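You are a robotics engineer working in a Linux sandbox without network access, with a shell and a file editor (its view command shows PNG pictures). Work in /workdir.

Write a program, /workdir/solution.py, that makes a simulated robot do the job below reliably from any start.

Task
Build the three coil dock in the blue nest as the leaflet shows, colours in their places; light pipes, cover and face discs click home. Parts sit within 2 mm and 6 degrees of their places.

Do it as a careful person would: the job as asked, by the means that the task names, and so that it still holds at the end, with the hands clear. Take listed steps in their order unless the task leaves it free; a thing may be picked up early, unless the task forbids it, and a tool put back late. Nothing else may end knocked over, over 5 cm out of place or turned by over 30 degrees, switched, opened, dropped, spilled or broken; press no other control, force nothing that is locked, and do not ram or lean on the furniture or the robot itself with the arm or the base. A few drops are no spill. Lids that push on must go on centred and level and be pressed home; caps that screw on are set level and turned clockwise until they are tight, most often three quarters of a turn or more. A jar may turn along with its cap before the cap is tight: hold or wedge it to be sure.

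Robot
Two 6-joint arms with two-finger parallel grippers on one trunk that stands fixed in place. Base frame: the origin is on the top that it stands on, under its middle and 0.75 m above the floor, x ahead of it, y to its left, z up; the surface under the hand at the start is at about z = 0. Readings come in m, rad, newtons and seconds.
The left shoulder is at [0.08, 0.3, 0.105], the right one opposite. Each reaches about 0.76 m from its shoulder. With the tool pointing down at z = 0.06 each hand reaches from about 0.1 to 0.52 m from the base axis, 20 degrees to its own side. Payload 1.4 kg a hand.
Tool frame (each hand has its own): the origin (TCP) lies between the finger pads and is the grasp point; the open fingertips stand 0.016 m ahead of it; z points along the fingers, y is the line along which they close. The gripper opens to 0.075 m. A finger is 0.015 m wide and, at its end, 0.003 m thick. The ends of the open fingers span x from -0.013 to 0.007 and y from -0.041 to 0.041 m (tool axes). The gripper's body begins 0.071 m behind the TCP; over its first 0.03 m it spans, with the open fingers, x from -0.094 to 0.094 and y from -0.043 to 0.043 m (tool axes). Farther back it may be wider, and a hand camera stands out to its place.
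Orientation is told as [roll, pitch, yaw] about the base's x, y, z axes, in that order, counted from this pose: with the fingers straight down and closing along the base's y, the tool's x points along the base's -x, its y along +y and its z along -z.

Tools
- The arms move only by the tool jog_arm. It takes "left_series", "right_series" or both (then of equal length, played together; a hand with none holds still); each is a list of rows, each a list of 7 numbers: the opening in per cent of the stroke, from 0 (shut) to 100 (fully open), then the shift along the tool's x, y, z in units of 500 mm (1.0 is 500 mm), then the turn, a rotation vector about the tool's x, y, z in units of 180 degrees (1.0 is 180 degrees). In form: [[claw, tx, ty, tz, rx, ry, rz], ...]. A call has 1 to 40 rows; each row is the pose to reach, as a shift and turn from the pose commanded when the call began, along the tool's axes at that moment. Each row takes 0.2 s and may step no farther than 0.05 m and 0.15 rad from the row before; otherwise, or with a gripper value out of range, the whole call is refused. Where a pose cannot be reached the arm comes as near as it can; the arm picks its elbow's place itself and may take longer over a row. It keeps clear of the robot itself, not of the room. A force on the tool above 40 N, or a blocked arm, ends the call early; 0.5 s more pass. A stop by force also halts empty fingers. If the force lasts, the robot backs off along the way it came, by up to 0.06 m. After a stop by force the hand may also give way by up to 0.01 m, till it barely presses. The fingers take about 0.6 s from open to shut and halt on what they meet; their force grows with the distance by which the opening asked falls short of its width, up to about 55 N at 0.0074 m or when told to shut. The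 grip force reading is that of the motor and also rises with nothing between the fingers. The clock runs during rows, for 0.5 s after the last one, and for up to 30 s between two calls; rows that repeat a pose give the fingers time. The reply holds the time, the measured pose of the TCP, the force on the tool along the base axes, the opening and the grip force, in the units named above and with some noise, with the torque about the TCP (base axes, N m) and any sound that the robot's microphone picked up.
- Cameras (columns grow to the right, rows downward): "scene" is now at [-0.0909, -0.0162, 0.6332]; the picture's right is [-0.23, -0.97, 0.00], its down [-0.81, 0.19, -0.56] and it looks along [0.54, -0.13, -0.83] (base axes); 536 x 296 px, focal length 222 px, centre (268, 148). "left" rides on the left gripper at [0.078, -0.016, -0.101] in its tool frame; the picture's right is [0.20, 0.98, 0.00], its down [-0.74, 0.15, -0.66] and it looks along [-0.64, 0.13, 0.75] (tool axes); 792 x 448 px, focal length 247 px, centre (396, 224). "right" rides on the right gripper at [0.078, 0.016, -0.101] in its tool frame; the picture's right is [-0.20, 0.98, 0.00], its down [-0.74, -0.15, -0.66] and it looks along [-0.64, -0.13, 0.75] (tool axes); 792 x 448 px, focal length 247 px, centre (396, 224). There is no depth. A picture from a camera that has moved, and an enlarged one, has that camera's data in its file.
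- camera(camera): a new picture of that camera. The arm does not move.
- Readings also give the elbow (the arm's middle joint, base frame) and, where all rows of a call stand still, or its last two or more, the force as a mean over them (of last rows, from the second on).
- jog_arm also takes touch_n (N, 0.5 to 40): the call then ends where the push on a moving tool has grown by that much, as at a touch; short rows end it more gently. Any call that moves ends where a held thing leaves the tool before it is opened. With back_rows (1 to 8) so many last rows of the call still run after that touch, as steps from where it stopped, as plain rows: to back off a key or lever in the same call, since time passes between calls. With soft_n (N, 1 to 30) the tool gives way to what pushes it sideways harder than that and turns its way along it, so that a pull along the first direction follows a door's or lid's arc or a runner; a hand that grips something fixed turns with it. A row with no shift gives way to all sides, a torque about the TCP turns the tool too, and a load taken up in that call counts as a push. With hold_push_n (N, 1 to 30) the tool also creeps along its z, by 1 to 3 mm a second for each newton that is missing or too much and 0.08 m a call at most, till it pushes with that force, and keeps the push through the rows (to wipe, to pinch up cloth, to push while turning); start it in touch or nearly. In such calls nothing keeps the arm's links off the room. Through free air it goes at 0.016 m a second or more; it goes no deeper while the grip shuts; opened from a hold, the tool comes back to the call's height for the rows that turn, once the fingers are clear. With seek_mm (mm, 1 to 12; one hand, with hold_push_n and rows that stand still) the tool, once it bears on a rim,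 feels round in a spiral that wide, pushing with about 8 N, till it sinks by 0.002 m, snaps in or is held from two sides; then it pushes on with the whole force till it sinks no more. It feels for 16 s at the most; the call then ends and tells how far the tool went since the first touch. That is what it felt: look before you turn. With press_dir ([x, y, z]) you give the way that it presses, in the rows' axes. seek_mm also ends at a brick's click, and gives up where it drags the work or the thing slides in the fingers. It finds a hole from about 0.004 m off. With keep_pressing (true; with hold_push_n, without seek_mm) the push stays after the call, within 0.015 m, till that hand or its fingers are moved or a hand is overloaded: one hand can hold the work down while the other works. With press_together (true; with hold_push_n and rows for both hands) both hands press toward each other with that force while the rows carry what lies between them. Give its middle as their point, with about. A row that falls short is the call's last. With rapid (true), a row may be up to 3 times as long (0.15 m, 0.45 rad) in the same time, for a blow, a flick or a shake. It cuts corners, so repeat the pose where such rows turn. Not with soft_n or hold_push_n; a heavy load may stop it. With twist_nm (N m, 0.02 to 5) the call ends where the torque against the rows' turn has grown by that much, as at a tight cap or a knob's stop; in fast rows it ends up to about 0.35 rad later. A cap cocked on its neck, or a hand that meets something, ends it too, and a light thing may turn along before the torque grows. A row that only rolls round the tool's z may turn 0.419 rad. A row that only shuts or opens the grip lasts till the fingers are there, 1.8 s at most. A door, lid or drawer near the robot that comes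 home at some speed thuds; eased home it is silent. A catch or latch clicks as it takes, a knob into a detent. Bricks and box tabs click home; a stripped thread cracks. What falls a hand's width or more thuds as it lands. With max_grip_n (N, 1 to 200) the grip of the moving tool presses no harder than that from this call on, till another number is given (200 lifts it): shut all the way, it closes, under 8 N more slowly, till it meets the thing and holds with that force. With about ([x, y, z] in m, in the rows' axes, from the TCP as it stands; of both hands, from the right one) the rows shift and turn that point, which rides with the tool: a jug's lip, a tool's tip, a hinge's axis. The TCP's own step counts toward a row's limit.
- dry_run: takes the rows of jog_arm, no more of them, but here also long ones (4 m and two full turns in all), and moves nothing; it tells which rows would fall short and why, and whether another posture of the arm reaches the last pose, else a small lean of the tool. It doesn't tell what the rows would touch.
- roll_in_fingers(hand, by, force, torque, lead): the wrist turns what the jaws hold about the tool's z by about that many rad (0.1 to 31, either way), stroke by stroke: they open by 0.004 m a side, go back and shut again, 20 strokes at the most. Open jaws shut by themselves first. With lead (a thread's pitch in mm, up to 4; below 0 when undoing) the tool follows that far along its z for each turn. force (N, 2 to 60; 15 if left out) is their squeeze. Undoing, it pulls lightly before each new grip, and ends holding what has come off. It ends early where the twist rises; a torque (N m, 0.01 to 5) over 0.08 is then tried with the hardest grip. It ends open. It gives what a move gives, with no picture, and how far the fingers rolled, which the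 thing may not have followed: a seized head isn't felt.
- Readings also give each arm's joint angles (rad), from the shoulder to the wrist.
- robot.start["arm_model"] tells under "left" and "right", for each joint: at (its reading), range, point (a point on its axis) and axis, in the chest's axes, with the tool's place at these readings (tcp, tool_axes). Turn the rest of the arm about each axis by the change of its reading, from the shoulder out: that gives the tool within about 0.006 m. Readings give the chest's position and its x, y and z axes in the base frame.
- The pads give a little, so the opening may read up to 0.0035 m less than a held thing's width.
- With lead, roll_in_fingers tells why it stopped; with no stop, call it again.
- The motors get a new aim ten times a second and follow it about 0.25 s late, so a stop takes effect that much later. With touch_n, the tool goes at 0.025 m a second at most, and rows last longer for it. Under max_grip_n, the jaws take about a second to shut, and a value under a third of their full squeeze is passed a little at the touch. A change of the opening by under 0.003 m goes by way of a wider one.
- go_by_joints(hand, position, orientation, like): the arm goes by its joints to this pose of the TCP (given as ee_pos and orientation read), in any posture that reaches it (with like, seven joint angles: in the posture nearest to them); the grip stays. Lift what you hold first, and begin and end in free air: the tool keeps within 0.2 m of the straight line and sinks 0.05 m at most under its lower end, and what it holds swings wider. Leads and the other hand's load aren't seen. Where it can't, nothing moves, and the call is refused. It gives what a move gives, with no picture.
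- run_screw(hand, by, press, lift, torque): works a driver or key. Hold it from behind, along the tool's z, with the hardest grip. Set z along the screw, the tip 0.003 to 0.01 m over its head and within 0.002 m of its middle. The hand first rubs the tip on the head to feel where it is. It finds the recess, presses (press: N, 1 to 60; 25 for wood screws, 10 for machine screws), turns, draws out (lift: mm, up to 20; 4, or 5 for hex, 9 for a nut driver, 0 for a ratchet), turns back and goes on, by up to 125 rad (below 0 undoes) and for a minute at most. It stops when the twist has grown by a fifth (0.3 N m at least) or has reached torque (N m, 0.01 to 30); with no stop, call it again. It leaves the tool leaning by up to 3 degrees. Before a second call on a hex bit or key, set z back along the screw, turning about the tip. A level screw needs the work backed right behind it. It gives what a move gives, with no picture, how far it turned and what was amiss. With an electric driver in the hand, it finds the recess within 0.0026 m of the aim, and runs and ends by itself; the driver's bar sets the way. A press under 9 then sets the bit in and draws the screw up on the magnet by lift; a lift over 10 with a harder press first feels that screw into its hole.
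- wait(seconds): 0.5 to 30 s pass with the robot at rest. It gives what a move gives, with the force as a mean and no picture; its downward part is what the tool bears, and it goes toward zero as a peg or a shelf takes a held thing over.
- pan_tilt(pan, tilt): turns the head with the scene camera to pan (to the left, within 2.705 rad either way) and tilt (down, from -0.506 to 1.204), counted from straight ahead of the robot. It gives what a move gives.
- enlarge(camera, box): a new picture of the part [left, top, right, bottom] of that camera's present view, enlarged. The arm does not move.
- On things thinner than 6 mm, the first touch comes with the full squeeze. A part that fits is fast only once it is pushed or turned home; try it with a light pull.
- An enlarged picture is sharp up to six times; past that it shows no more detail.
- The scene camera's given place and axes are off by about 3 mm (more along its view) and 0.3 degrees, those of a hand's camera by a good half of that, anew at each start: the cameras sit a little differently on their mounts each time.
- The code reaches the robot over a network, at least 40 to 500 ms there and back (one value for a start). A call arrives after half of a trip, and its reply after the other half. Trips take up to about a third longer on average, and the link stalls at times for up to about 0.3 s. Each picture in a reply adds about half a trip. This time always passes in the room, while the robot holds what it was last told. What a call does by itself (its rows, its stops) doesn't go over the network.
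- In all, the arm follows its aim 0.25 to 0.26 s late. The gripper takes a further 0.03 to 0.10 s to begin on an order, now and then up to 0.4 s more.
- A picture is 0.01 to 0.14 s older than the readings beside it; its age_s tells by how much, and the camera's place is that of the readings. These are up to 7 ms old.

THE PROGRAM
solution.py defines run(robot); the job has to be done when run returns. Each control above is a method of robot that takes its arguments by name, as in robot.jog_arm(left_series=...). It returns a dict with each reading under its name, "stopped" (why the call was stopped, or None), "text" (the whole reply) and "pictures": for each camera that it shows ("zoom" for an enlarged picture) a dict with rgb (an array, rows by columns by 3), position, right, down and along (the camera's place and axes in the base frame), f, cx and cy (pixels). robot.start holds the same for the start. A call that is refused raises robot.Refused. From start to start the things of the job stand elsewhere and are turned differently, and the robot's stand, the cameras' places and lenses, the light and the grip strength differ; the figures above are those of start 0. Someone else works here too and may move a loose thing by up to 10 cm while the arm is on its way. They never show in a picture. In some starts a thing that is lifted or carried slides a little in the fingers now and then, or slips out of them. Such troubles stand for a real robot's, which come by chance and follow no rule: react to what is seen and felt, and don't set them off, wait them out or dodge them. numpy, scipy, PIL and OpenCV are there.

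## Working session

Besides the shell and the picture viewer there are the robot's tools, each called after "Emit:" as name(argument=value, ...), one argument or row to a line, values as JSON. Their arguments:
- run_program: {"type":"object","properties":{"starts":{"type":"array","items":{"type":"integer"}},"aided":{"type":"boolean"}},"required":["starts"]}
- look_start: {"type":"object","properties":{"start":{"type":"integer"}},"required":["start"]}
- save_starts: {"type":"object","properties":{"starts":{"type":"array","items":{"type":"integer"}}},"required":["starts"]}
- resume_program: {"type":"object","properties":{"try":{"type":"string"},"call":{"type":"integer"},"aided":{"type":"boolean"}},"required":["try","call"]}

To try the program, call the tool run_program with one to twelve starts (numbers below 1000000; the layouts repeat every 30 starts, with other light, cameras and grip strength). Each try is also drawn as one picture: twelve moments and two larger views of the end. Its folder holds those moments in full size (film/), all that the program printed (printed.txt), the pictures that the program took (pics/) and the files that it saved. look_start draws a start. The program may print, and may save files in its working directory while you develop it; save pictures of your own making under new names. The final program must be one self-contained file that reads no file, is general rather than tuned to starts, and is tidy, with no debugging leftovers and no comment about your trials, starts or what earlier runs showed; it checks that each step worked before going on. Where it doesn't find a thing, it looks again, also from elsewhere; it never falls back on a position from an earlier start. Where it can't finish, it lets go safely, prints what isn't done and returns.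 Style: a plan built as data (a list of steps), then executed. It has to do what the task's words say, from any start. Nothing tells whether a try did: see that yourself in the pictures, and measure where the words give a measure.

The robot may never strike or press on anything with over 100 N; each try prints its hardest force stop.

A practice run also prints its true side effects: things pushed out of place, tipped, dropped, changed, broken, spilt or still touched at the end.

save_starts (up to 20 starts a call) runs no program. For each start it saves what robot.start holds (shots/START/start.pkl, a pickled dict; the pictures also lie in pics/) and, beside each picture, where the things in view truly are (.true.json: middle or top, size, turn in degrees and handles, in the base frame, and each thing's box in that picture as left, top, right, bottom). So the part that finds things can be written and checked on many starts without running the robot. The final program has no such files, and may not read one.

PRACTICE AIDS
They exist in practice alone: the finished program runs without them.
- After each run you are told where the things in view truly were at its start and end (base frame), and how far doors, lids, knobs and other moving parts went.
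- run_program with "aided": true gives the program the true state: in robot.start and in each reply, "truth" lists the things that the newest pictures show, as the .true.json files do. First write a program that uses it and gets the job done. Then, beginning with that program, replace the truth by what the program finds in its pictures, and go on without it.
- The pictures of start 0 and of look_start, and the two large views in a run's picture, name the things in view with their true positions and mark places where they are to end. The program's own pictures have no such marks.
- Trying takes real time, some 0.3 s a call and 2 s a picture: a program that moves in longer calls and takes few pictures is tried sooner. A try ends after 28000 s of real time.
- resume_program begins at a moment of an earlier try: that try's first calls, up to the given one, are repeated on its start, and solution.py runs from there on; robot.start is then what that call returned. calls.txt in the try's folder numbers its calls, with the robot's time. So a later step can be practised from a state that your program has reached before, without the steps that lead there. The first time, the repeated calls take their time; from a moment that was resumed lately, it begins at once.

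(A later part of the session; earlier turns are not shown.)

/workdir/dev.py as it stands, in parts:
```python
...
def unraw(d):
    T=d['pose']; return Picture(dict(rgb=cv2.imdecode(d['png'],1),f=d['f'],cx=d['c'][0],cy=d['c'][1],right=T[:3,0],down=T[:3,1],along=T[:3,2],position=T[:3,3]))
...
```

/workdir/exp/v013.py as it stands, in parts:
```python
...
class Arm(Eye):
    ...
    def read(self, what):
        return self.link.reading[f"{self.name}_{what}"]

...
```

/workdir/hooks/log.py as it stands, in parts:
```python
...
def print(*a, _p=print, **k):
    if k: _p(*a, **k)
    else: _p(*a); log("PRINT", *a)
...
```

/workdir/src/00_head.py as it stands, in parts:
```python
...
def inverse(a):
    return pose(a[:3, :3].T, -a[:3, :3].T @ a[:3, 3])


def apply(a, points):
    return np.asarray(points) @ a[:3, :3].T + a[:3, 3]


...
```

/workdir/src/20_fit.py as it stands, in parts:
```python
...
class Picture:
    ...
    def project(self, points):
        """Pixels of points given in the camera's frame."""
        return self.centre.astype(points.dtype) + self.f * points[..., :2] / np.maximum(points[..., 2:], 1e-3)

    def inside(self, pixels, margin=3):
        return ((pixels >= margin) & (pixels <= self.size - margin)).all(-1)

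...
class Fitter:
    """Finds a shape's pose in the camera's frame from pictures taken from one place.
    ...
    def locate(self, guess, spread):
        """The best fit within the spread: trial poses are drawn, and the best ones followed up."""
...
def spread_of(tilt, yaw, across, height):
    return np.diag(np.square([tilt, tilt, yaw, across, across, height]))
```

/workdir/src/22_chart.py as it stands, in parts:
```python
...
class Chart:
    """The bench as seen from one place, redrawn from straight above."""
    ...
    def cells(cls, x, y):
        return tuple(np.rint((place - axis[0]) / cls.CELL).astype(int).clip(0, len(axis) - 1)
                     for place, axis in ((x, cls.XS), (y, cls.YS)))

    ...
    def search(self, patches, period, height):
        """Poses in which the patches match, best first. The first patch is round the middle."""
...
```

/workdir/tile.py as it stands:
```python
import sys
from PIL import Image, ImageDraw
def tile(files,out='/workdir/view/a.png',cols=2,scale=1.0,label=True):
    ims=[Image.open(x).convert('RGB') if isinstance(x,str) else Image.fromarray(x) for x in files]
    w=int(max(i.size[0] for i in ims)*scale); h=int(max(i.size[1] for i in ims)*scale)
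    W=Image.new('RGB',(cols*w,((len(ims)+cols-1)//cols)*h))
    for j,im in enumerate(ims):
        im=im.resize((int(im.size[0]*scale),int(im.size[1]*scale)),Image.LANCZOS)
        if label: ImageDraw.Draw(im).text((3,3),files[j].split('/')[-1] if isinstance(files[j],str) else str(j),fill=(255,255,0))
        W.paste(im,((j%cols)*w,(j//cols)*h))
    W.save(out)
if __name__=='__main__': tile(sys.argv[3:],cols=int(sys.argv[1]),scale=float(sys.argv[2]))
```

View /workdir/view/a.png

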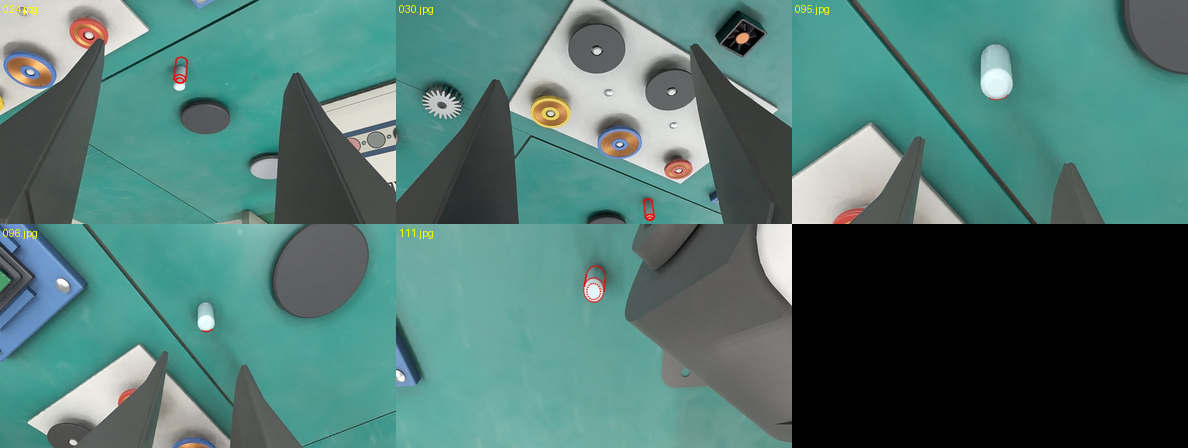

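```bash
cd /workdir && cat > /tmp/p1.py <<'E'
exec(open('/workdir/dev.py').read())
def scans(pattern):
    for f in sorted(glob.glob('/workdir/runs/%s/scan*.pkl'%pattern)):
        d=pickle.load(open(f,'rb')); yield f.split('/')[-2][-3:]+':'+f.split('scan')[-1][:-4],d['eye'],d['camera'],[unraw(p) for p in d['pics']]
out=[];n=0
def crop(pics,cam,w):
    for p in pics:
        c=p.project(apply(inverse(cam),w[:3,3]+(0,0,.012)))
        if p.inside(c,10):
            s=p.f/np.linalg.norm(cam[:3,3]-w[:3,3])*.055
            return cv2.resize(cv2.getRectSubPix(p.rgb,(int(s),int(s)),tuple(map(float,c))),(90,90),interpolation=cv2.INTER_CUBIC)
R=[]
for name,eye,cam,pics in itertools.chain(scans('014_start99'),scans('014_start93'),scans('014_start103'),scans('013*')):
    if eye!='scene' and not name.startswith(('t99:21','t99:3','t99:7','t99:12')): continue
    if name in('t99:9','t99:10'): continue
    C=Chart(pics,cam)
    for w in itertools.islice(C.search(PIPE.looks,0,0),12):
        f=Fitter(pics,PIPE.shape).locate(inverse(cam)@w,spread_of(.005,.002,.003,.001))
        if f.support<.68: continue
        P=w[:3,3]+np.array([[0,0,z] for z in (.005,.01,.015,.024)]); sc=cam[2,3]/(cam[2,3]-P[:,2:]); c=Chart.cells(*(cam[:2,3]+sc*(P[:,:2]-cam[:2,3])).T)
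        im=crop(pics,cam,w)
        if im is not None:
            out.append(im); R.append(np.array([t[c] for t in C.tones])); print(n,'%.2f'%f.support,' '.join(','.join('%d'%(100*x) for x in t[c]) for t in C.tones),end=' | '); n+=1
tile(out,cols=14)
E
python /tmp/p1.py
```

```text
0 0.89 -31,-33,-32,-12 3,2,2,4 -12,0,6,86 | 1 0.89 -38,-36,-24,-3 2,3,2,3 -31,-20,27,92 | 2 0.77 -33,-21,-24,-4 35,31,29,7 33,30,27,75 | 3 0.75 -34,-35,-28,-3 37,35,31,4 31,28,23,73 | 4 0.74 -60,-59,-52,-2 -3,-3,-3,0 19,11,0,66 | 5 0.69 -2,-3,-5,-4 0,-1,-2,0 55,8,14,88 | 6 0.84 -28,-32,-31,-23 0,-2,-4,-11 -12,0,3,45 | 7 0.86 -27,-26,-25,-11 3,3,3,3 5,13,13,71 | 8 0.74 1,1,0,-6 0,1,0,0 55,70,79,75 | 9 0.91 -33,-30,-33,-12 0,1,1,3 -35,-6,0,93 | 10 0.90 -37,-35,-37,-3 0,2,3,3 -25,-4,1,98 | 11 0.72 -29,-34,-28,-5 33,36,34,7 35,36,35,71 | 12 0.78 0,0,0,-5 0,0,1,1 -65,-20,34,39 | 13 0.76 -1,-1,0,-7 1,1,2,1 -25,31,31,41 | 14 0.73 -57,-33,-24,-4 35,33,31,6 -92,14,29,88 | 15 0.72 -78,-57,-36,0 -5,-5,-7,-1 -20,-32,-43,73 | 16 0.80 0,0,0,-7 -2,0,-1,0 69,75,77,78 | 17 0.75 -69,-70,-51,-2 -4,-5,-6,0 -12,-17,-35,59 | 18 0.77 -25,-18,-12,-11 4,3,4,3 18,43,65,69 | 19 0.87 -26,-28,-26,-11 4,3,3,5 11,18,30,87 | 20 0.74 2,15,15,0 -2,-76,-85,0 58,31,53,74 | 21 0.87 -35,-37,-34,-15 0,1,1,4 -53,-26,-2,68 | 22 0.86 -44,-40,-41,-6 1,0,0,2 -52,-17,-9,90 | 23 0.69 71,2,72,-6 -4,0,-16,0 29,81,26,80 | 24 0.71 0,7,60,10 0,0,-3,0 52,50,10,78 | 25 0.87 -28,-32,-34,-12 3,3,3,3 -11,-8,-1,83 | 26 0.88 -40,-41,-35,-7 5,5,4,1 -33,-31,-13,87 | 27 0.89 -39,-36,-39,-9 -1,1,3,2 -49,-37,-19,85 | 28 0.79 37,28,7,0 -62,-96,-32,-1 48,32,56,69 | 29 0.70 -54,-47,-44,-4 -4,-4,-4,0 14,10,-1,68 | 30 0.75 -34,-36,-31,-10 -24,-22,-22,-4 25,19,5,66 | 31 0.78 -62,-58,-58,-5 -5,-4,-4,-2 8,6,-7,41 | 32 0.79 16,38,49,-11 -97,-118,-82,0 43,-9,-10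,46 | 33 0.71 -30,-31,-25,-1 37,38,34,2 12,14,11,78 | 34 0.68 -55,-51,-45,-8 -4,-4,-3,-1 12,14,5,35 | 35 0.76 -44,12,29,-22 -5,-24,-17,-3 17,-103,-78,36 | 36 0.73 -72,-70,-15,-6 -5,-6,-2,0 -5,-69,3,69 | 37 0.79 -63,-65,-50,0 -5,-5,-5,0 7,-2,-18,67 | 38 0.88 -31,-36,-36,-11 3,2,1,3 -31,-14,-4,94 | 39 0.90 -48,-42,-45,-13 2,2,2,2 -39,-18,-8,92 | 40 0.88 -43,-44,-40,-9 5,5,6,2 -40,-21,-14,96 | 41 0.70 -77,-77,-66,-1 -5,-5,-6,0 -16,-23,-55,61 | 42 0.70 -32,-32,-28,-2 36,36,32,3 39,37,31,72 | 43 0.84 33,14,2,-2 -74,-41,-8,-1 46,59,76,80 | 44 0.72 -30,-32,-25,-2 35,35,32,4 18,19,18,66 | 45 0.85 -28,-32,-16,-9 1,1,1,0 -1,-4,60,90 | 46 0.87 -31,-29,-31,-13 2,3,3,0 -6,9,21,84 | 47 0.86 -33,-29,-31,-12 14,15,14,1 -55,-38,-29,86 | 48 0.76 -65,-65,-50,-5 -4,-4,-3,-2 3,0,-9,56 | 49 0.79 49,10,-19,-5 -41,17,29,5 43,28,17,74 | 50 0.78 -65,-64,-57,-7 -36,-37,-35,-5 -8,-16,-38,68 | 51 0.69 -84,-82,-63,-4 -5,-7,-5,-2 -23,-29,-59,50 | 52 0.88 -34,-29,-17,-8 3,3,2,-1 -8,23,67,109 | 53 0.85 -37,-40,-35,-12 6,5,6,1 -22,-8,9,103 | 54 0.84 -36,-30,-34,-13 18,16,16,2 -49,-19,-19,102 | 55 0.80 24,40,12,-8 -82,-91,-39,-3 49,21,62,76 | 56 0.72 -69,-67,-64,-9 -33,-35,-33,-2 -21,1,4,73 | 57 0.69 35,26,-15,-3 -6,9,31,3 58,52,32,84 | 58 0.78 48,32,9,-20 -80,-64,-27,-4 15,57,65,35 | 59 0.73 -82,-70,-37,-2 -6,-4,-4,-2 -25,-50,-34,77 | 60 0.89 -27,-33,-31,-10 2,3,4,3 -24,-2,9,86 | 61 0.90 -34,-39,-41,-12 1,3,3,3 -35,-20,-22,84 | 62 0.91 -29,-27,-31,-13 2,3,2,3 -27,-2,3,78 | 63 0.70 17,50,46,-2 -88,-110,-92,-1 15,-29,-11,69 | 64 0.69 -79,-82,-41,0 -41,-45,-26,-1 -6,-16,8,81 | 65 0.81 48,24,-22,-4 -44,2,32,6 47,38,26,59 | 66 0.78 -77,-67,-54,-4 -40,-40,-33,-4 -14,-22,-50,73 | 67 0.76 -46,-18,0,0 -5,-2,0,0 -27,-11,66,59 | 68 0.68 -73,-71,-45,-9 -38,-37,-26,-2 -6,-4,11,65 | 69 0.74 -67,-69,-61,-3 -24,-39,-36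,-2 -43,-15,-18,68 | 70 0.91 -36,-36,-32,-12 1,2,5,4 -17,-5,6,97 | 71 0.91 -34,-41,-39,-10 3,3,1,3 -22,-12,-2,100 | 72 0.92 -33,-29,-30,-11 3,4,5,4 -15,5,22,94 | 73 0.77 28,43,12,-7 -87,-84,-34,-1 51,24,67,80 | 74 0.70 -3,0,0,-9 0,1,0,1 3,37,35,45 | 75 0.73 -67,-69,-27,-20 -33,-35,-15,-1 14,12,43,48 | 76 0.70 46,23,-24,-2 -36,7,33,3 59,51,39,88 | 77 0.73 -63,-61,-52,0 -35,-33,-30,-1 11,8,-9,87 | 78 0.87 24,53,41,-15 -88,-95,-106,-7 49,-14,-5,46 | 79 0.87 -34,-37,-42,-14 1,2,1,-3 -26,-10,-11,78 | 80 0.87 -31,-20,-15,-14 2,2,2,3 -1,41,69,73 | 81 0.88 -47,-41,-21,-3 1,4,2,-3 -41,-28,43,82 | 82 0.73 -24,-27,-27,-24 -3,-2,-2,-3 44,47,49,51 | 83 0.79 -64,-65,-50,-5 -4,-4,-2,-1 2,-3,-18,60 | 84 0.80 -64,-61,-48,-11 -36,-37,-29,-7 -7,-17,-29,58 | 85 0.81 40,-7,-21,-5 -27,27,24,1 42,24,16,62 | 86 0.73 -89,-84,-66,-3 -4,-3,-4,-2 -22,-27,-51,51 | 87 0.70 -72,-65,-36,-19 -36,-33,-20,-2 0,-3,16,37 | 88 0.89 -38,-37,-38,-13 3,2,5,-1 -14,-1,6,93 | 89 0.86 -41,-43,-24,-10 2,2,3,-3 -21,-9,49,96 | 90 0.89 -57,-32,-19,-16 2,3,4,1 -20,35,72,87 | 91 0.81 27,31,11,-7 -79,-74,-33,-3 54,42,65,79 | 92 0.76 -66,-72,-60,-12 -27,-34,-29,-1 -72,-17,4,67 | 93 0.73 -101,-101,-60,-4 -7,-6,-4,-2 -28,-36,-52,43 | 94 0.87 -30,-32,-23,-12 3,3,3,4 -9,-1,30,83 | 95 0.90 -39,-30,-13,-4 3,3,2,2 -16,8,72,92 | 96 0.86 -43,-46,-30,-8 0,0,2,2 -32,-23,12,91 | 97 0.78 37,35,6,-4 -76,-90,-25,-2 37,24,57,69 | 98 0.79 -46,-44,-38,-6 -27,-29,-23,-3 19,10,3,78 | 99 0.74 18,1,-22,-11 6,22,31,11 42,32,20,46 | 100 0.74 31,34,12,-22 -27,-29,-10,-2 -60,-75,-11,55 | 101 0.74 33,33,27,-21 -28,-26,-15,-2 -60,-68,-49,46 | 102 0.81 -65,-45,-6,-13 -4,-3,0,-1 -16,-87,48,63 | 103 0.75 -2,0,-3,-5 0,0,-2,0 37,14,5,85 | 104 0.71 34,35,11,-21 -24,-26,-10,-3 -59,-71,-23,46 | 105 0.80 34,36,10,-7 -71,-73,-48,-2 41,35,46,67 | 106 0.75 35,0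,-16,-5 -16,26,28,6 42,20,19,64 | 107 0.83 -61,-62,-52,-5 -3,-3,-3,-1 8,2,-6,44 | 108 0.71 -54,-46,-38,-6 -3,-4,-4,0 14,8,3,73 | 109 0.74 30,34,11,-20 -24,-23,-7,-2 -60,-71,-6,47 | 110 0.78 -60,-31,-9,-7 -3,-3,-1,-1 -19,-28,25,68 | 111 0.70 -2,-2,-7,-22 0,0,-1,-2 56,35,15,46 | 112 0.73 33,2,-21,-25 -23,-4,-3,-2 -64,9,28,54 | 113 0.75 31,30,25,-22 -25,-28,-13,-3 -57,-76,-48,48 | 114 0.84 16,48,45,-6 -97,-118,-83,-4 41,-32,-18,64 | 115 0.73 -5,-3,0,-9 0,0,2,0 -23,33,33,39 | 116 0.81 34,18,2,-6 -65,-56,-11,0 54,54,72,75 | 117 0.74 -34,-38,-29,-3 37,35,34,4 31,28,26,76 | 118 0.74 -3,0,0,-3 1,1,1,0 -20,35,37,37 | 119 0.92 -27,-33,-36,-13 3,-2,2,3 -53,-32,-16,91 | 120 0.84 20,42,40,-17 -72,-104,-92,-7 51,2,2,39 | 121 0.90 -35,-35,-20,-7 3,4,3,3 -12,-6,49,100 | 122 0.90 -45,-44,-17,-4 0,1,2,2 -23,-9,71,103 | 123 0.89 -46,-43,-34,-10 0,0,4,3 -27,-15,9,99 | 124 0.70 -32,-34,-27,-9 -20,-21,-17,-2 44,35,13,89 | 125 0.74 -35,-38,-27,-6 37,36,33,4 36,34,25,73 | 126 0.72 0,-1,-2,-10 2,1,1,0 10,37,36,43 | 127 0.74 -88,-94,-77,-3 -6,-5,-6,-1 -22,-32,-52,43 | 128 0.70 -3,-8,-7,-23 0,-3,-2,-2 38,-7,4,45 | 129 0.86 30,21,3,-8 -62,-60,-11,-1 60,52,75,75 | 130 0.74 11,3,-23,-5 15,20,29,6 27,31,21,66 | 131 0.82 -66,-64,-42,-2 -4,-4,-3,0 4,1,-23,63 | 132 0.70 -53,-46,-44,-7 -3,-4,-3,-1 13,6,1,69 | 133 0.71 35,37,10,-24 -21,-20,-8,-2 -64,-77,-8,54 | 134 0.73 35,32,7,-21 -22,-30,-7,-3 -62,-79,0,48 | 135 0.75 19,43,23,0 -116,-72,-91,-1 39,27,31,67 | 136 0.79 -76,-55,-15,-12 -6,-6,-2,-1 -11,-22,8,70 | 137 0.73 -91,-41,-24,-6 31,36,32,5 -119,-24,23,83 | 138 0.83 17,50,44,-12 -108,-83,-88,-6 42,-31,-19,42 | 139 0.72 -2,0,-1,-9 0,1,0,1 -26,34,35,40 | 140 0.69 -32,-22,-27,-4 36,35,33,3 31,32,19,72 | 141 0.74 -37,-34,-27,-2 36,35,29,5 31,31,12,80 | 142 0.70 -1,0,0,-7 0,1,1,0 18,33,33,38 | 143 0.70 -1,-1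,-2,-2 0,0,0,0 33,31,33,36 | 144 0.86 31,23,4,-8 -64,-75,-12,0 60,44,73,74 | 145 0.86 16,45,37,-8 -64,-101,-93,-6 45,0,11,72 | 146 0.90 12,6,4,-5 -44,-25,-17,-3 52,60,66,67 | 147 0.84 -30,-32,-20,-11 3,3,3,4 -2,3,52,84 | 148 0.88 -42,-38,-17,-3 2,3,2,1 -26,-4,55,92 | 149 0.90 -41,-45,-19,-8 2,2,3,2 -39,-34,43,90 | 150 0.81 32,33,10,-2 -76,-66,-44,-2 45,40,47,69 | 151 0.84 -65,-63,-54,-3 -4,-4,-3,-1 8,3,-3,64 | 152 0.74 6,-14,-22,-4 20,29,32,7 22,22,14,66 | 153 0.78 -3,-4,-18,-20 0,0,-2,-2 46,-3,-6,54 | 154 0.72 31,32,0,-23 -26,-22,-5,-3 -65,-71,3,57 | 155 0.77 35,34,7,-2 -71,-85,-24,-1 41,27,58,69 | 156 0.73 43,13,-21,-5 -30,11,31,4 42,30,21,80 | 157 0.81 -65,-63,-56,-2 -4,-4,-4,0 7,4,-6,58 | 158 0.71 -55,-51,-46,-11 -4,-3,-4,-1 13,13,7,36 | 159 0.74 33,32,16,-21 -24,-28,-10,-2 -62,-77,-20,55 | 160 0.76 35,37,17,-19 -26,-28,-12,-3 -59,-66,-26,38 | 161 0.77 -105,-41,-22,-4 34,36,31,3 -112,-17,25,86 | 162 0.84 18,50,44,-8 -105,-93,-99,-3 40,-31,-25,53 | 163 0.85 2,1,4,-12 -9,-5,-17,-2 48,54,52,44 | 164 0.85 87,71,75,-5 -5,-46,-19,-1 -13,-12,-3,71 | 165 0.86 30,16,1,-3 -70,-53,-6,0 51,49,71,78 | 166 0.75 -34,-34,-27,-4 36,35,32,3 31,30,11,64 | 167 0.69 0,0,-2,-11 0,0,1,0 -11,35,30,40 | 168 0.74 -3,-3,-2,0 1,1,1,1 -37,25,34,35 | 169 0.68 -3,-2,-3,-3 0,0,1,0 25,33,30,37 | 170 0.90 -33,-33,-25,-10 2,4,3,2 -11,1,29,98 | 171 0.90 -42,-43,-20,-2 2,4,3,1 -18,-9,56,101 | 172 0.89 -46,-40,-30,-11 0,2,3,2 -32,-7,18,97 | 173 0.72 -32,-32,-34,0 34,37,36,2 24,31,32,86 | 174 0.70 -2,-2,-4,-11 1,1,2,0 5,36,33,40 | 175 0.77 -1,-2,-2,-11 0,0,0,0 31,33,33,33 | 176 0.75 -36,-32,-25,-5 34,37,28,4 31,29,13,72 | 177 0.72 -3,-1,-1,-1 2,2,0,0 -53,-45,34,35 | 178 0.69 -1,-2,-2,-3 1,0,0,0 16,29,26,37 | 179 0.70 -3,-1,0,-2 0,0,1,0 23,32,32,32 | 180 0.74 35,5,-20,-24 -24,-7,-5,-2 -80,5,-5,55 | 181 0.78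 32,39,9,-2 -77,-70,-39,-1 44,30,49,69 | 182 0.74 4,1,-24,-6 21,21,30,6 23,27,12,55 | 183 0.82 -64,-64,-53,-4 -4,-4,-5,0 7,-1,-8,55 | 184 0.70 -57,-50,-44,-5 -4,-3,-4,0 14,10,7,63 | 185 0.79 -62,-53,-4,-9 -4,-6,-1,-1 -14,-73,54,66 | 186 0.77 -4,-3,-3,-20 0,-1,-1,-2 23,8,55,52 | 187 0.77 -77,-36,-25,-4 37,40,30,4 -108,-21,23,87 | 188 0.75 32,32,32,-21 -24,-25,-18,-3 -61,-71,-70,39 | 189 0.79 35,33,8,0 -69,-72,-39,0 45,34,52,67 | 190 0.73 25,-5,-22,-5 -1,26,32,5 33,24,5,66 | 191 0.74 33,-1,-19,-23 -21,-6,-4,-1 -70,4,30,55 | 192 0.81 -63,-63,-55,-4 -4,-4,-4,0 8,0,-2,56 | 193 0.68 -4,-4,-2,-8 -1,-1,-1,0 16,13,33,82 | 194 0.72 -53,-46,-42,-6 -3,-4,-4,-1 13,7,-1,69 | 195 0.76 33,33,11,-20 -25,-30,-6,-2 -65,-80,2,49 | 196 0.83 14,45,46,-5 -92,-114,-71,-5 38,-28,-13,63 | 197 0.80 3,2,6,-7 -13,-13,-33,-3 49,52,53,59 | 198 0.89 80,73,79,0 -51,-52,-19,-1 -17,-22,-4,72 | 199 0.87 32,16,0,-4 -66,-53,-5,-1 51,43,73,79 | 200 0.74 -34,-36,-29,-8 37,37,32,9 31,30,28,49 | 201 0.69 -1,-1,-1,-4 0,0,0,0 33,33,31,40 | 202 0.70 -1,-2,-2,-4 0,0,0,0 30,34,34,37 | 203 0.69 -62,-43,-30,-4 31,39,32,3 -97,-23,32,100 | 204 0.73 -34,-38,-32,-3 37,36,30,3 31,30,25,80 | 205 0.69 0,-1,-5,-10 1,1,0,0 5,37,35,42 | 206 0.86 34,28,1,-3 -61,-71,-11,0 59,44,70,79 | 207 0.75 -1,-2,-1,-3 1,0,0,0 23,35,35,33 | 208 0.69 0,0,0,-3 0,0,1,0 -3,28,35,36 | 209 0.77 34,33,8,-2 -64,-75,-25,-1 48,25,57,69 | 210 0.81 -62,-64,-52,-5 -4,-4,-4,-1 9,3,-5,46 | 211 0.74 38,19,-17,-6 -17,7,28,9 44,33,19,57 | 212 0.72 34,0,-17,-24 -23,-6,-4,-2 -71,1,26,55 | 213 0.78 -56,-33,-3,-2 -5,-3,0,0 -28,-24,63,62 | 214 0.73 -54,-45,-44,-7 -3,-3,-4,-1 13,5,-11,73 | 215 0.73 30,36,9,-21 -22,-26,-6,-2 -63,-78,-7,47 | 216 0.84 15,48,45,-6 -106,-111,-77,-5 41,-33,-18,56 | 217 0.80 4,4,6,-6 -18,-16,-37,-3 48,54,53,60 | 218 0.70 -28,-21,-27,-3 35,34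,35,5 25,30,29,93 | 219 0.72 -1,-2,-1,-9 3,1,2,0 -8,34,33,41 | 220 0.73 -35,-35,-26,-4 36,37,30,6 31,29,14,69 | 221 0.71 -4,-1,-1,-2 1,1,1,0 -7,34,34,37 | 222 0.70 -2,-1,-1,-1 1,0,0,0 -12,28,29,35 | 223 0.70 -1,-1,0,-4 0,0,1,0 31,31,34,40 | 224 0.87 34,31,5,-7 -62,-86,-16,-1 59,28,72,77 | 225 0.72 -71,-45,-29,-4 31,40,33,3 -104,-31,33,97 | 226 0.80 35,33,6,-1 -64,-87,-28,-1 48,30,57,67 | 227 0.75 39,21,-14,-7 -17,3,29,6 43,32,19,66 | 228 0.80 -64,-63,-55,-4 -4,-4,-4,0 8,3,-7,50 | 229 0.71 -55,-44,-41,-8 -4,-4,-4,0 14,9,-3,72 | 230 0.76 31,36,8,-19 -27,-27,-9,-2 -65,-77,-5,52 | 231 0.74 37,1,-19,-24 -21,-4,-5,-2 -70,7,19,55 | 232 0.73 -78,-46,-27,-4 27,44,29,4 -114,-44,25,88 | 233 0.83 17,46,47,-5 -104,-122,-76,-5 41,-33,-17,63 | 234 0.82 0,0,3,-6 -2,-7,-17,-3 49,56,56,58 | 235 0.73 -32,-35,-29,-2 37,37,28,5 32,29,13,69 | 236 0.87 32,18,3,-6 -61,-56,-11,-1 63,51,71,75 | 237 0.71 -5,-2,-2,-1 1,2,2,2 -48,31,31,36 | 238 0.68 0,-1,-1,-3 2,1,1,0 -5,28,28,40 | 239 0.68 0,-1,-2,-7 1,1,0,0 33,34,33,39 | 240 0.72 -51,-50,-28,-4 33,42,32,4 -99,-28,33,98 | 241 0.86 16,46,33,-5 -70,-93,-99,-4 50,5,16,70 | 242 0.84 -45,-38,-40,-14 3,4,3,-1 -38,-14,-7,85 | 243 0.86 -47,-45,-43,-12 2,4,5,-2 -45,-30,-17,85 | 244 0.83 -43,-43,-22,-11 1,3,0,-2 -37,-29,38,87 | 245 0.71 -27,-9,-15,-6 35,27,27,5 24,31,26,79 | 246 0.82 -63,-68,-46,-20 -31,-34,-21,-3 -19,-35,-1,41 | 247 0.73 -36,-36,-29,-11 34,33,31,9 28,28,22,37 | 248 0.79 -31,-28,-26,-13 -12,-16,-16,-4 -3,24,23,66 | 249 0.80 37,6,-1,-4 -78,-32,-4,-2 30,54,64,70 | 250 0.82 -78,-75,-43,-3 -40,-38,-24,-2 -4,0,19,80 | 251 0.80 -30,-31,-23,-16 -19,-20,-15,-9 27,23,13,42 | 252 0.86 -40,-43,-37,-13 2,1,4,0 -36,-27,-10,84 | 253 0.85 -50,-49,-45,-12 3,2,6,-1 -46,-31,-18,85 | 254 0.84 -45,-45,-29,-10 2,4,1,-2 -41,-36,8,88 | 255 0.69 -37,-36,-29,-10 35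,36,31,7 28,29,24,57 | 256 0.71 -35,-35,-28,-4 35,34,28,3 29,28,20,68 | 257 0.78 -61,-76,-46,-11 -35,-35,-25,-2 -14,-57,-8,60 | 258 0.81 32,5,-2,-5 -68,-27,-3,-2 41,56,65,70 | 259 0.79 -34,-29,-27,-11 -13,-15,-17,-4 -3,25,24,65 | 260 0.69 -84,-85,-67,-3 -6,-6,-8,-1 -23,-30,-64,53 | 261 0.85 -37,-37,-39,-13 3,3,1,0 -29,-8,7,94 | 262 0.86 -50,-45,-46,-13 3,1,2,-1 -39,-12,-6,95 | 263 0.80 -43,-48,-42,-12 1,0,3,-1 -35,-16,0,95 | 264 0.69 -75,-71,-45,-4 -5,-5,-4,-2 -16,-23,-41,75 | 265 0.82 -42,-39,-34,-13 2,3,5,0 -36,-23,-10,83 | 266 0.85 -47,-43,-44,-11 4,3,4,-1 -50,-34,-17,85 | 267 0.82 -38,-38,-32,-10 2,2,2,-2 -29,-16,10,89 | 268 0.71 -33,-36,-30,-6 34,33,28,3 29,28,19,71 | 269 0.79 -65,-75,-35,-23 -33,-36,-20,-3 -22,-61,0,41 | 270 0.78 -29,-30,-27,-12 -14,-18,-18,-4 11,29,26,68 | 271 0.82 33,7,-1,-4 -68,-33,-4,-2 41,54,66,72 | 272 0.81 -78,-71,-37,-3 -39,-37,-20,-2 0,3,26,78 | 273 0.86 -38,-41,-41,-13 3,3,3,0 -39,-21,-5,92 | 274 0.85 -43,-47,-44,-13 4,5,5,-1 -42,-26,-11,95 | 275 0.83 -43,-46,-41,-13 1,1,3,-1 -26,-14,0,96 | 276 0.71 -77,-77,-62,-6 -5,-5,-5,-2 -9,-13,-28,39 | 277 0.86 -38,-35,-37,-12 3,2,3,-1 -43,-13,-6,85 | 278 0.85 -46,-48,-45,-12 2,4,3,-2 -45,-30,-18,86 | 279 0.85 -47,-42,-20,-10 0,5,2,-2 -44,-27,44,87 | 280 0.69 -29,-15,-23,-10 34,30,30,11 26,29,24,58 | 281 0.72 -34,-35,-33,-10 34,35,33,8 29,27,26,49 | 282 0.79 -64,-58,-42,-19 -33,-30,-21,-3 -18,-31,-1,42 | 283 0.77 -30,-29,-32,-17 -9,-15,-20,-6 -8,25,30,38 | 284 0.78 -29,-29,-25,-15 -19,-20,-17,-7 30,26,9,47 | 285 0.76 17,4,-1,-3 -80,-25,-1,-2 38,55,65,70 | 286 0.85 -41,-43,-43,-14 1,0,2,0 -27,-18,-9,93 | 287 0.85 -51,-49,-44,-12 3,3,4,-1 -34,-15,0,96 | 288 0.83 -42,-43,-44,-13 1,2,3,0 -29,-15,-3,94 | 289 0.72 -77,-71,-47,-4 -6,-5,-4,-2 -9,-20,-31,75 | 290 0.74 -73,-70,-59,-7 -6,-5,-4,-1 -7,-11,-32,40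 | 291 0.85 -42,-40,-40,-12 4,3,2,-1 -39,-18,-8,96 | 292 0.85 -48,-51,-43,-14 2,1,4,0 -51,-23,-5,89 | 293 0.81 -40,-40,-40,-11 0,1,2,0 -22,-13,2,96 | 294 0.73 -78,-70,-62,-4 -6,-5,-5,-2 -7,-19,-32,73 | 295 0.84 -36,-37,-38,-12 2,2,4,-1 -24,-19,-4,86 | 296 0.84 -44,-48,-46,-11 2,5,6,-1 -47,-33,-19,86 | 297 0.86 -42,-42,-21,-11 -1,0,0,-2 -36,-27,32,88 | 298 0.72 -34,-38,-33,-12 33,34,33,11 29,27,26,40 | 299 0.68 -56,-48,-37,-9 -3,-3,-2,-1 12,14,-6,67 | 300 0.80 -32,-31,-25,-15 -20,-19,-17,-7 31,25,9,46 | 301 0.78 -36,-28,-25,-14 -14,-16,-15,-2 -2,27,22,66 | 302 0.80 35,6,0,-3 -74,-31,-2,-2 35,54,64,70 | 303 0.79 -57,-74,-43,-11 -28,-37,-22,-2 -41,-63,-1,53 | 304 0.86 -42,-44,-42,-13 2,2,5,0 -28,-23,-7,94 | 305 0.86 -52,-41,-46,-12 1,4,3,-1 -53,-20,-5,96 | 306 0.80 -42,-41,-39,-12 0,0,2,0 -29,-13,3,95 | 307 0.75 -76,-69,-42,-3 -7,-6,-5,-2 -15,-19,-35,76 | 308 0.83 -43,-36,-39,-12 2,3,4,-2 -31,-7,-3,87 | 309 0.87 -53,-48,-45,-12 2,1,4,-2 -53,-33,-19,86 | 310 0.85 -48,-50,-29,-10 1,2,1,-2 -49,-31,14,88 | 311 0.70 -32,-13,-26,-7 35,30,27,5 29,32,23,69 | 312 0.71 -36,-34,-27,-6 35,35,26,4 29,29,20,62 | 313 0.81 -59,-72,-46,-14 -30,-36,-23,-4 -25,-49,-2,55 | 314 0.77 -32,-31,-20,-19 -21,-20,-14,-10 31,26,13,38 | 315 0.69 11,1,-2,-8 -56,-10,-3,-2 44,61,66,65 | 316 0.85 -36,-39,-43,-12 2,1,3,-1 -37,-14,-5,96 | 317 0.85 -39,-48,-43,-14 4,3,3,0 -44,-16,-2,92 | 318 0.81 -42,-43,-47,-13 1,2,2,0 -25,-16,-7,95 | 319 0.72 -80,-75,-53,-4 -6,-5,-4,-2 -8,-17,-39,72 | 320 0.73 -73,-73,-68,-6 -5,-5,-5,-2 -6,-20,-32,46 | 
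```

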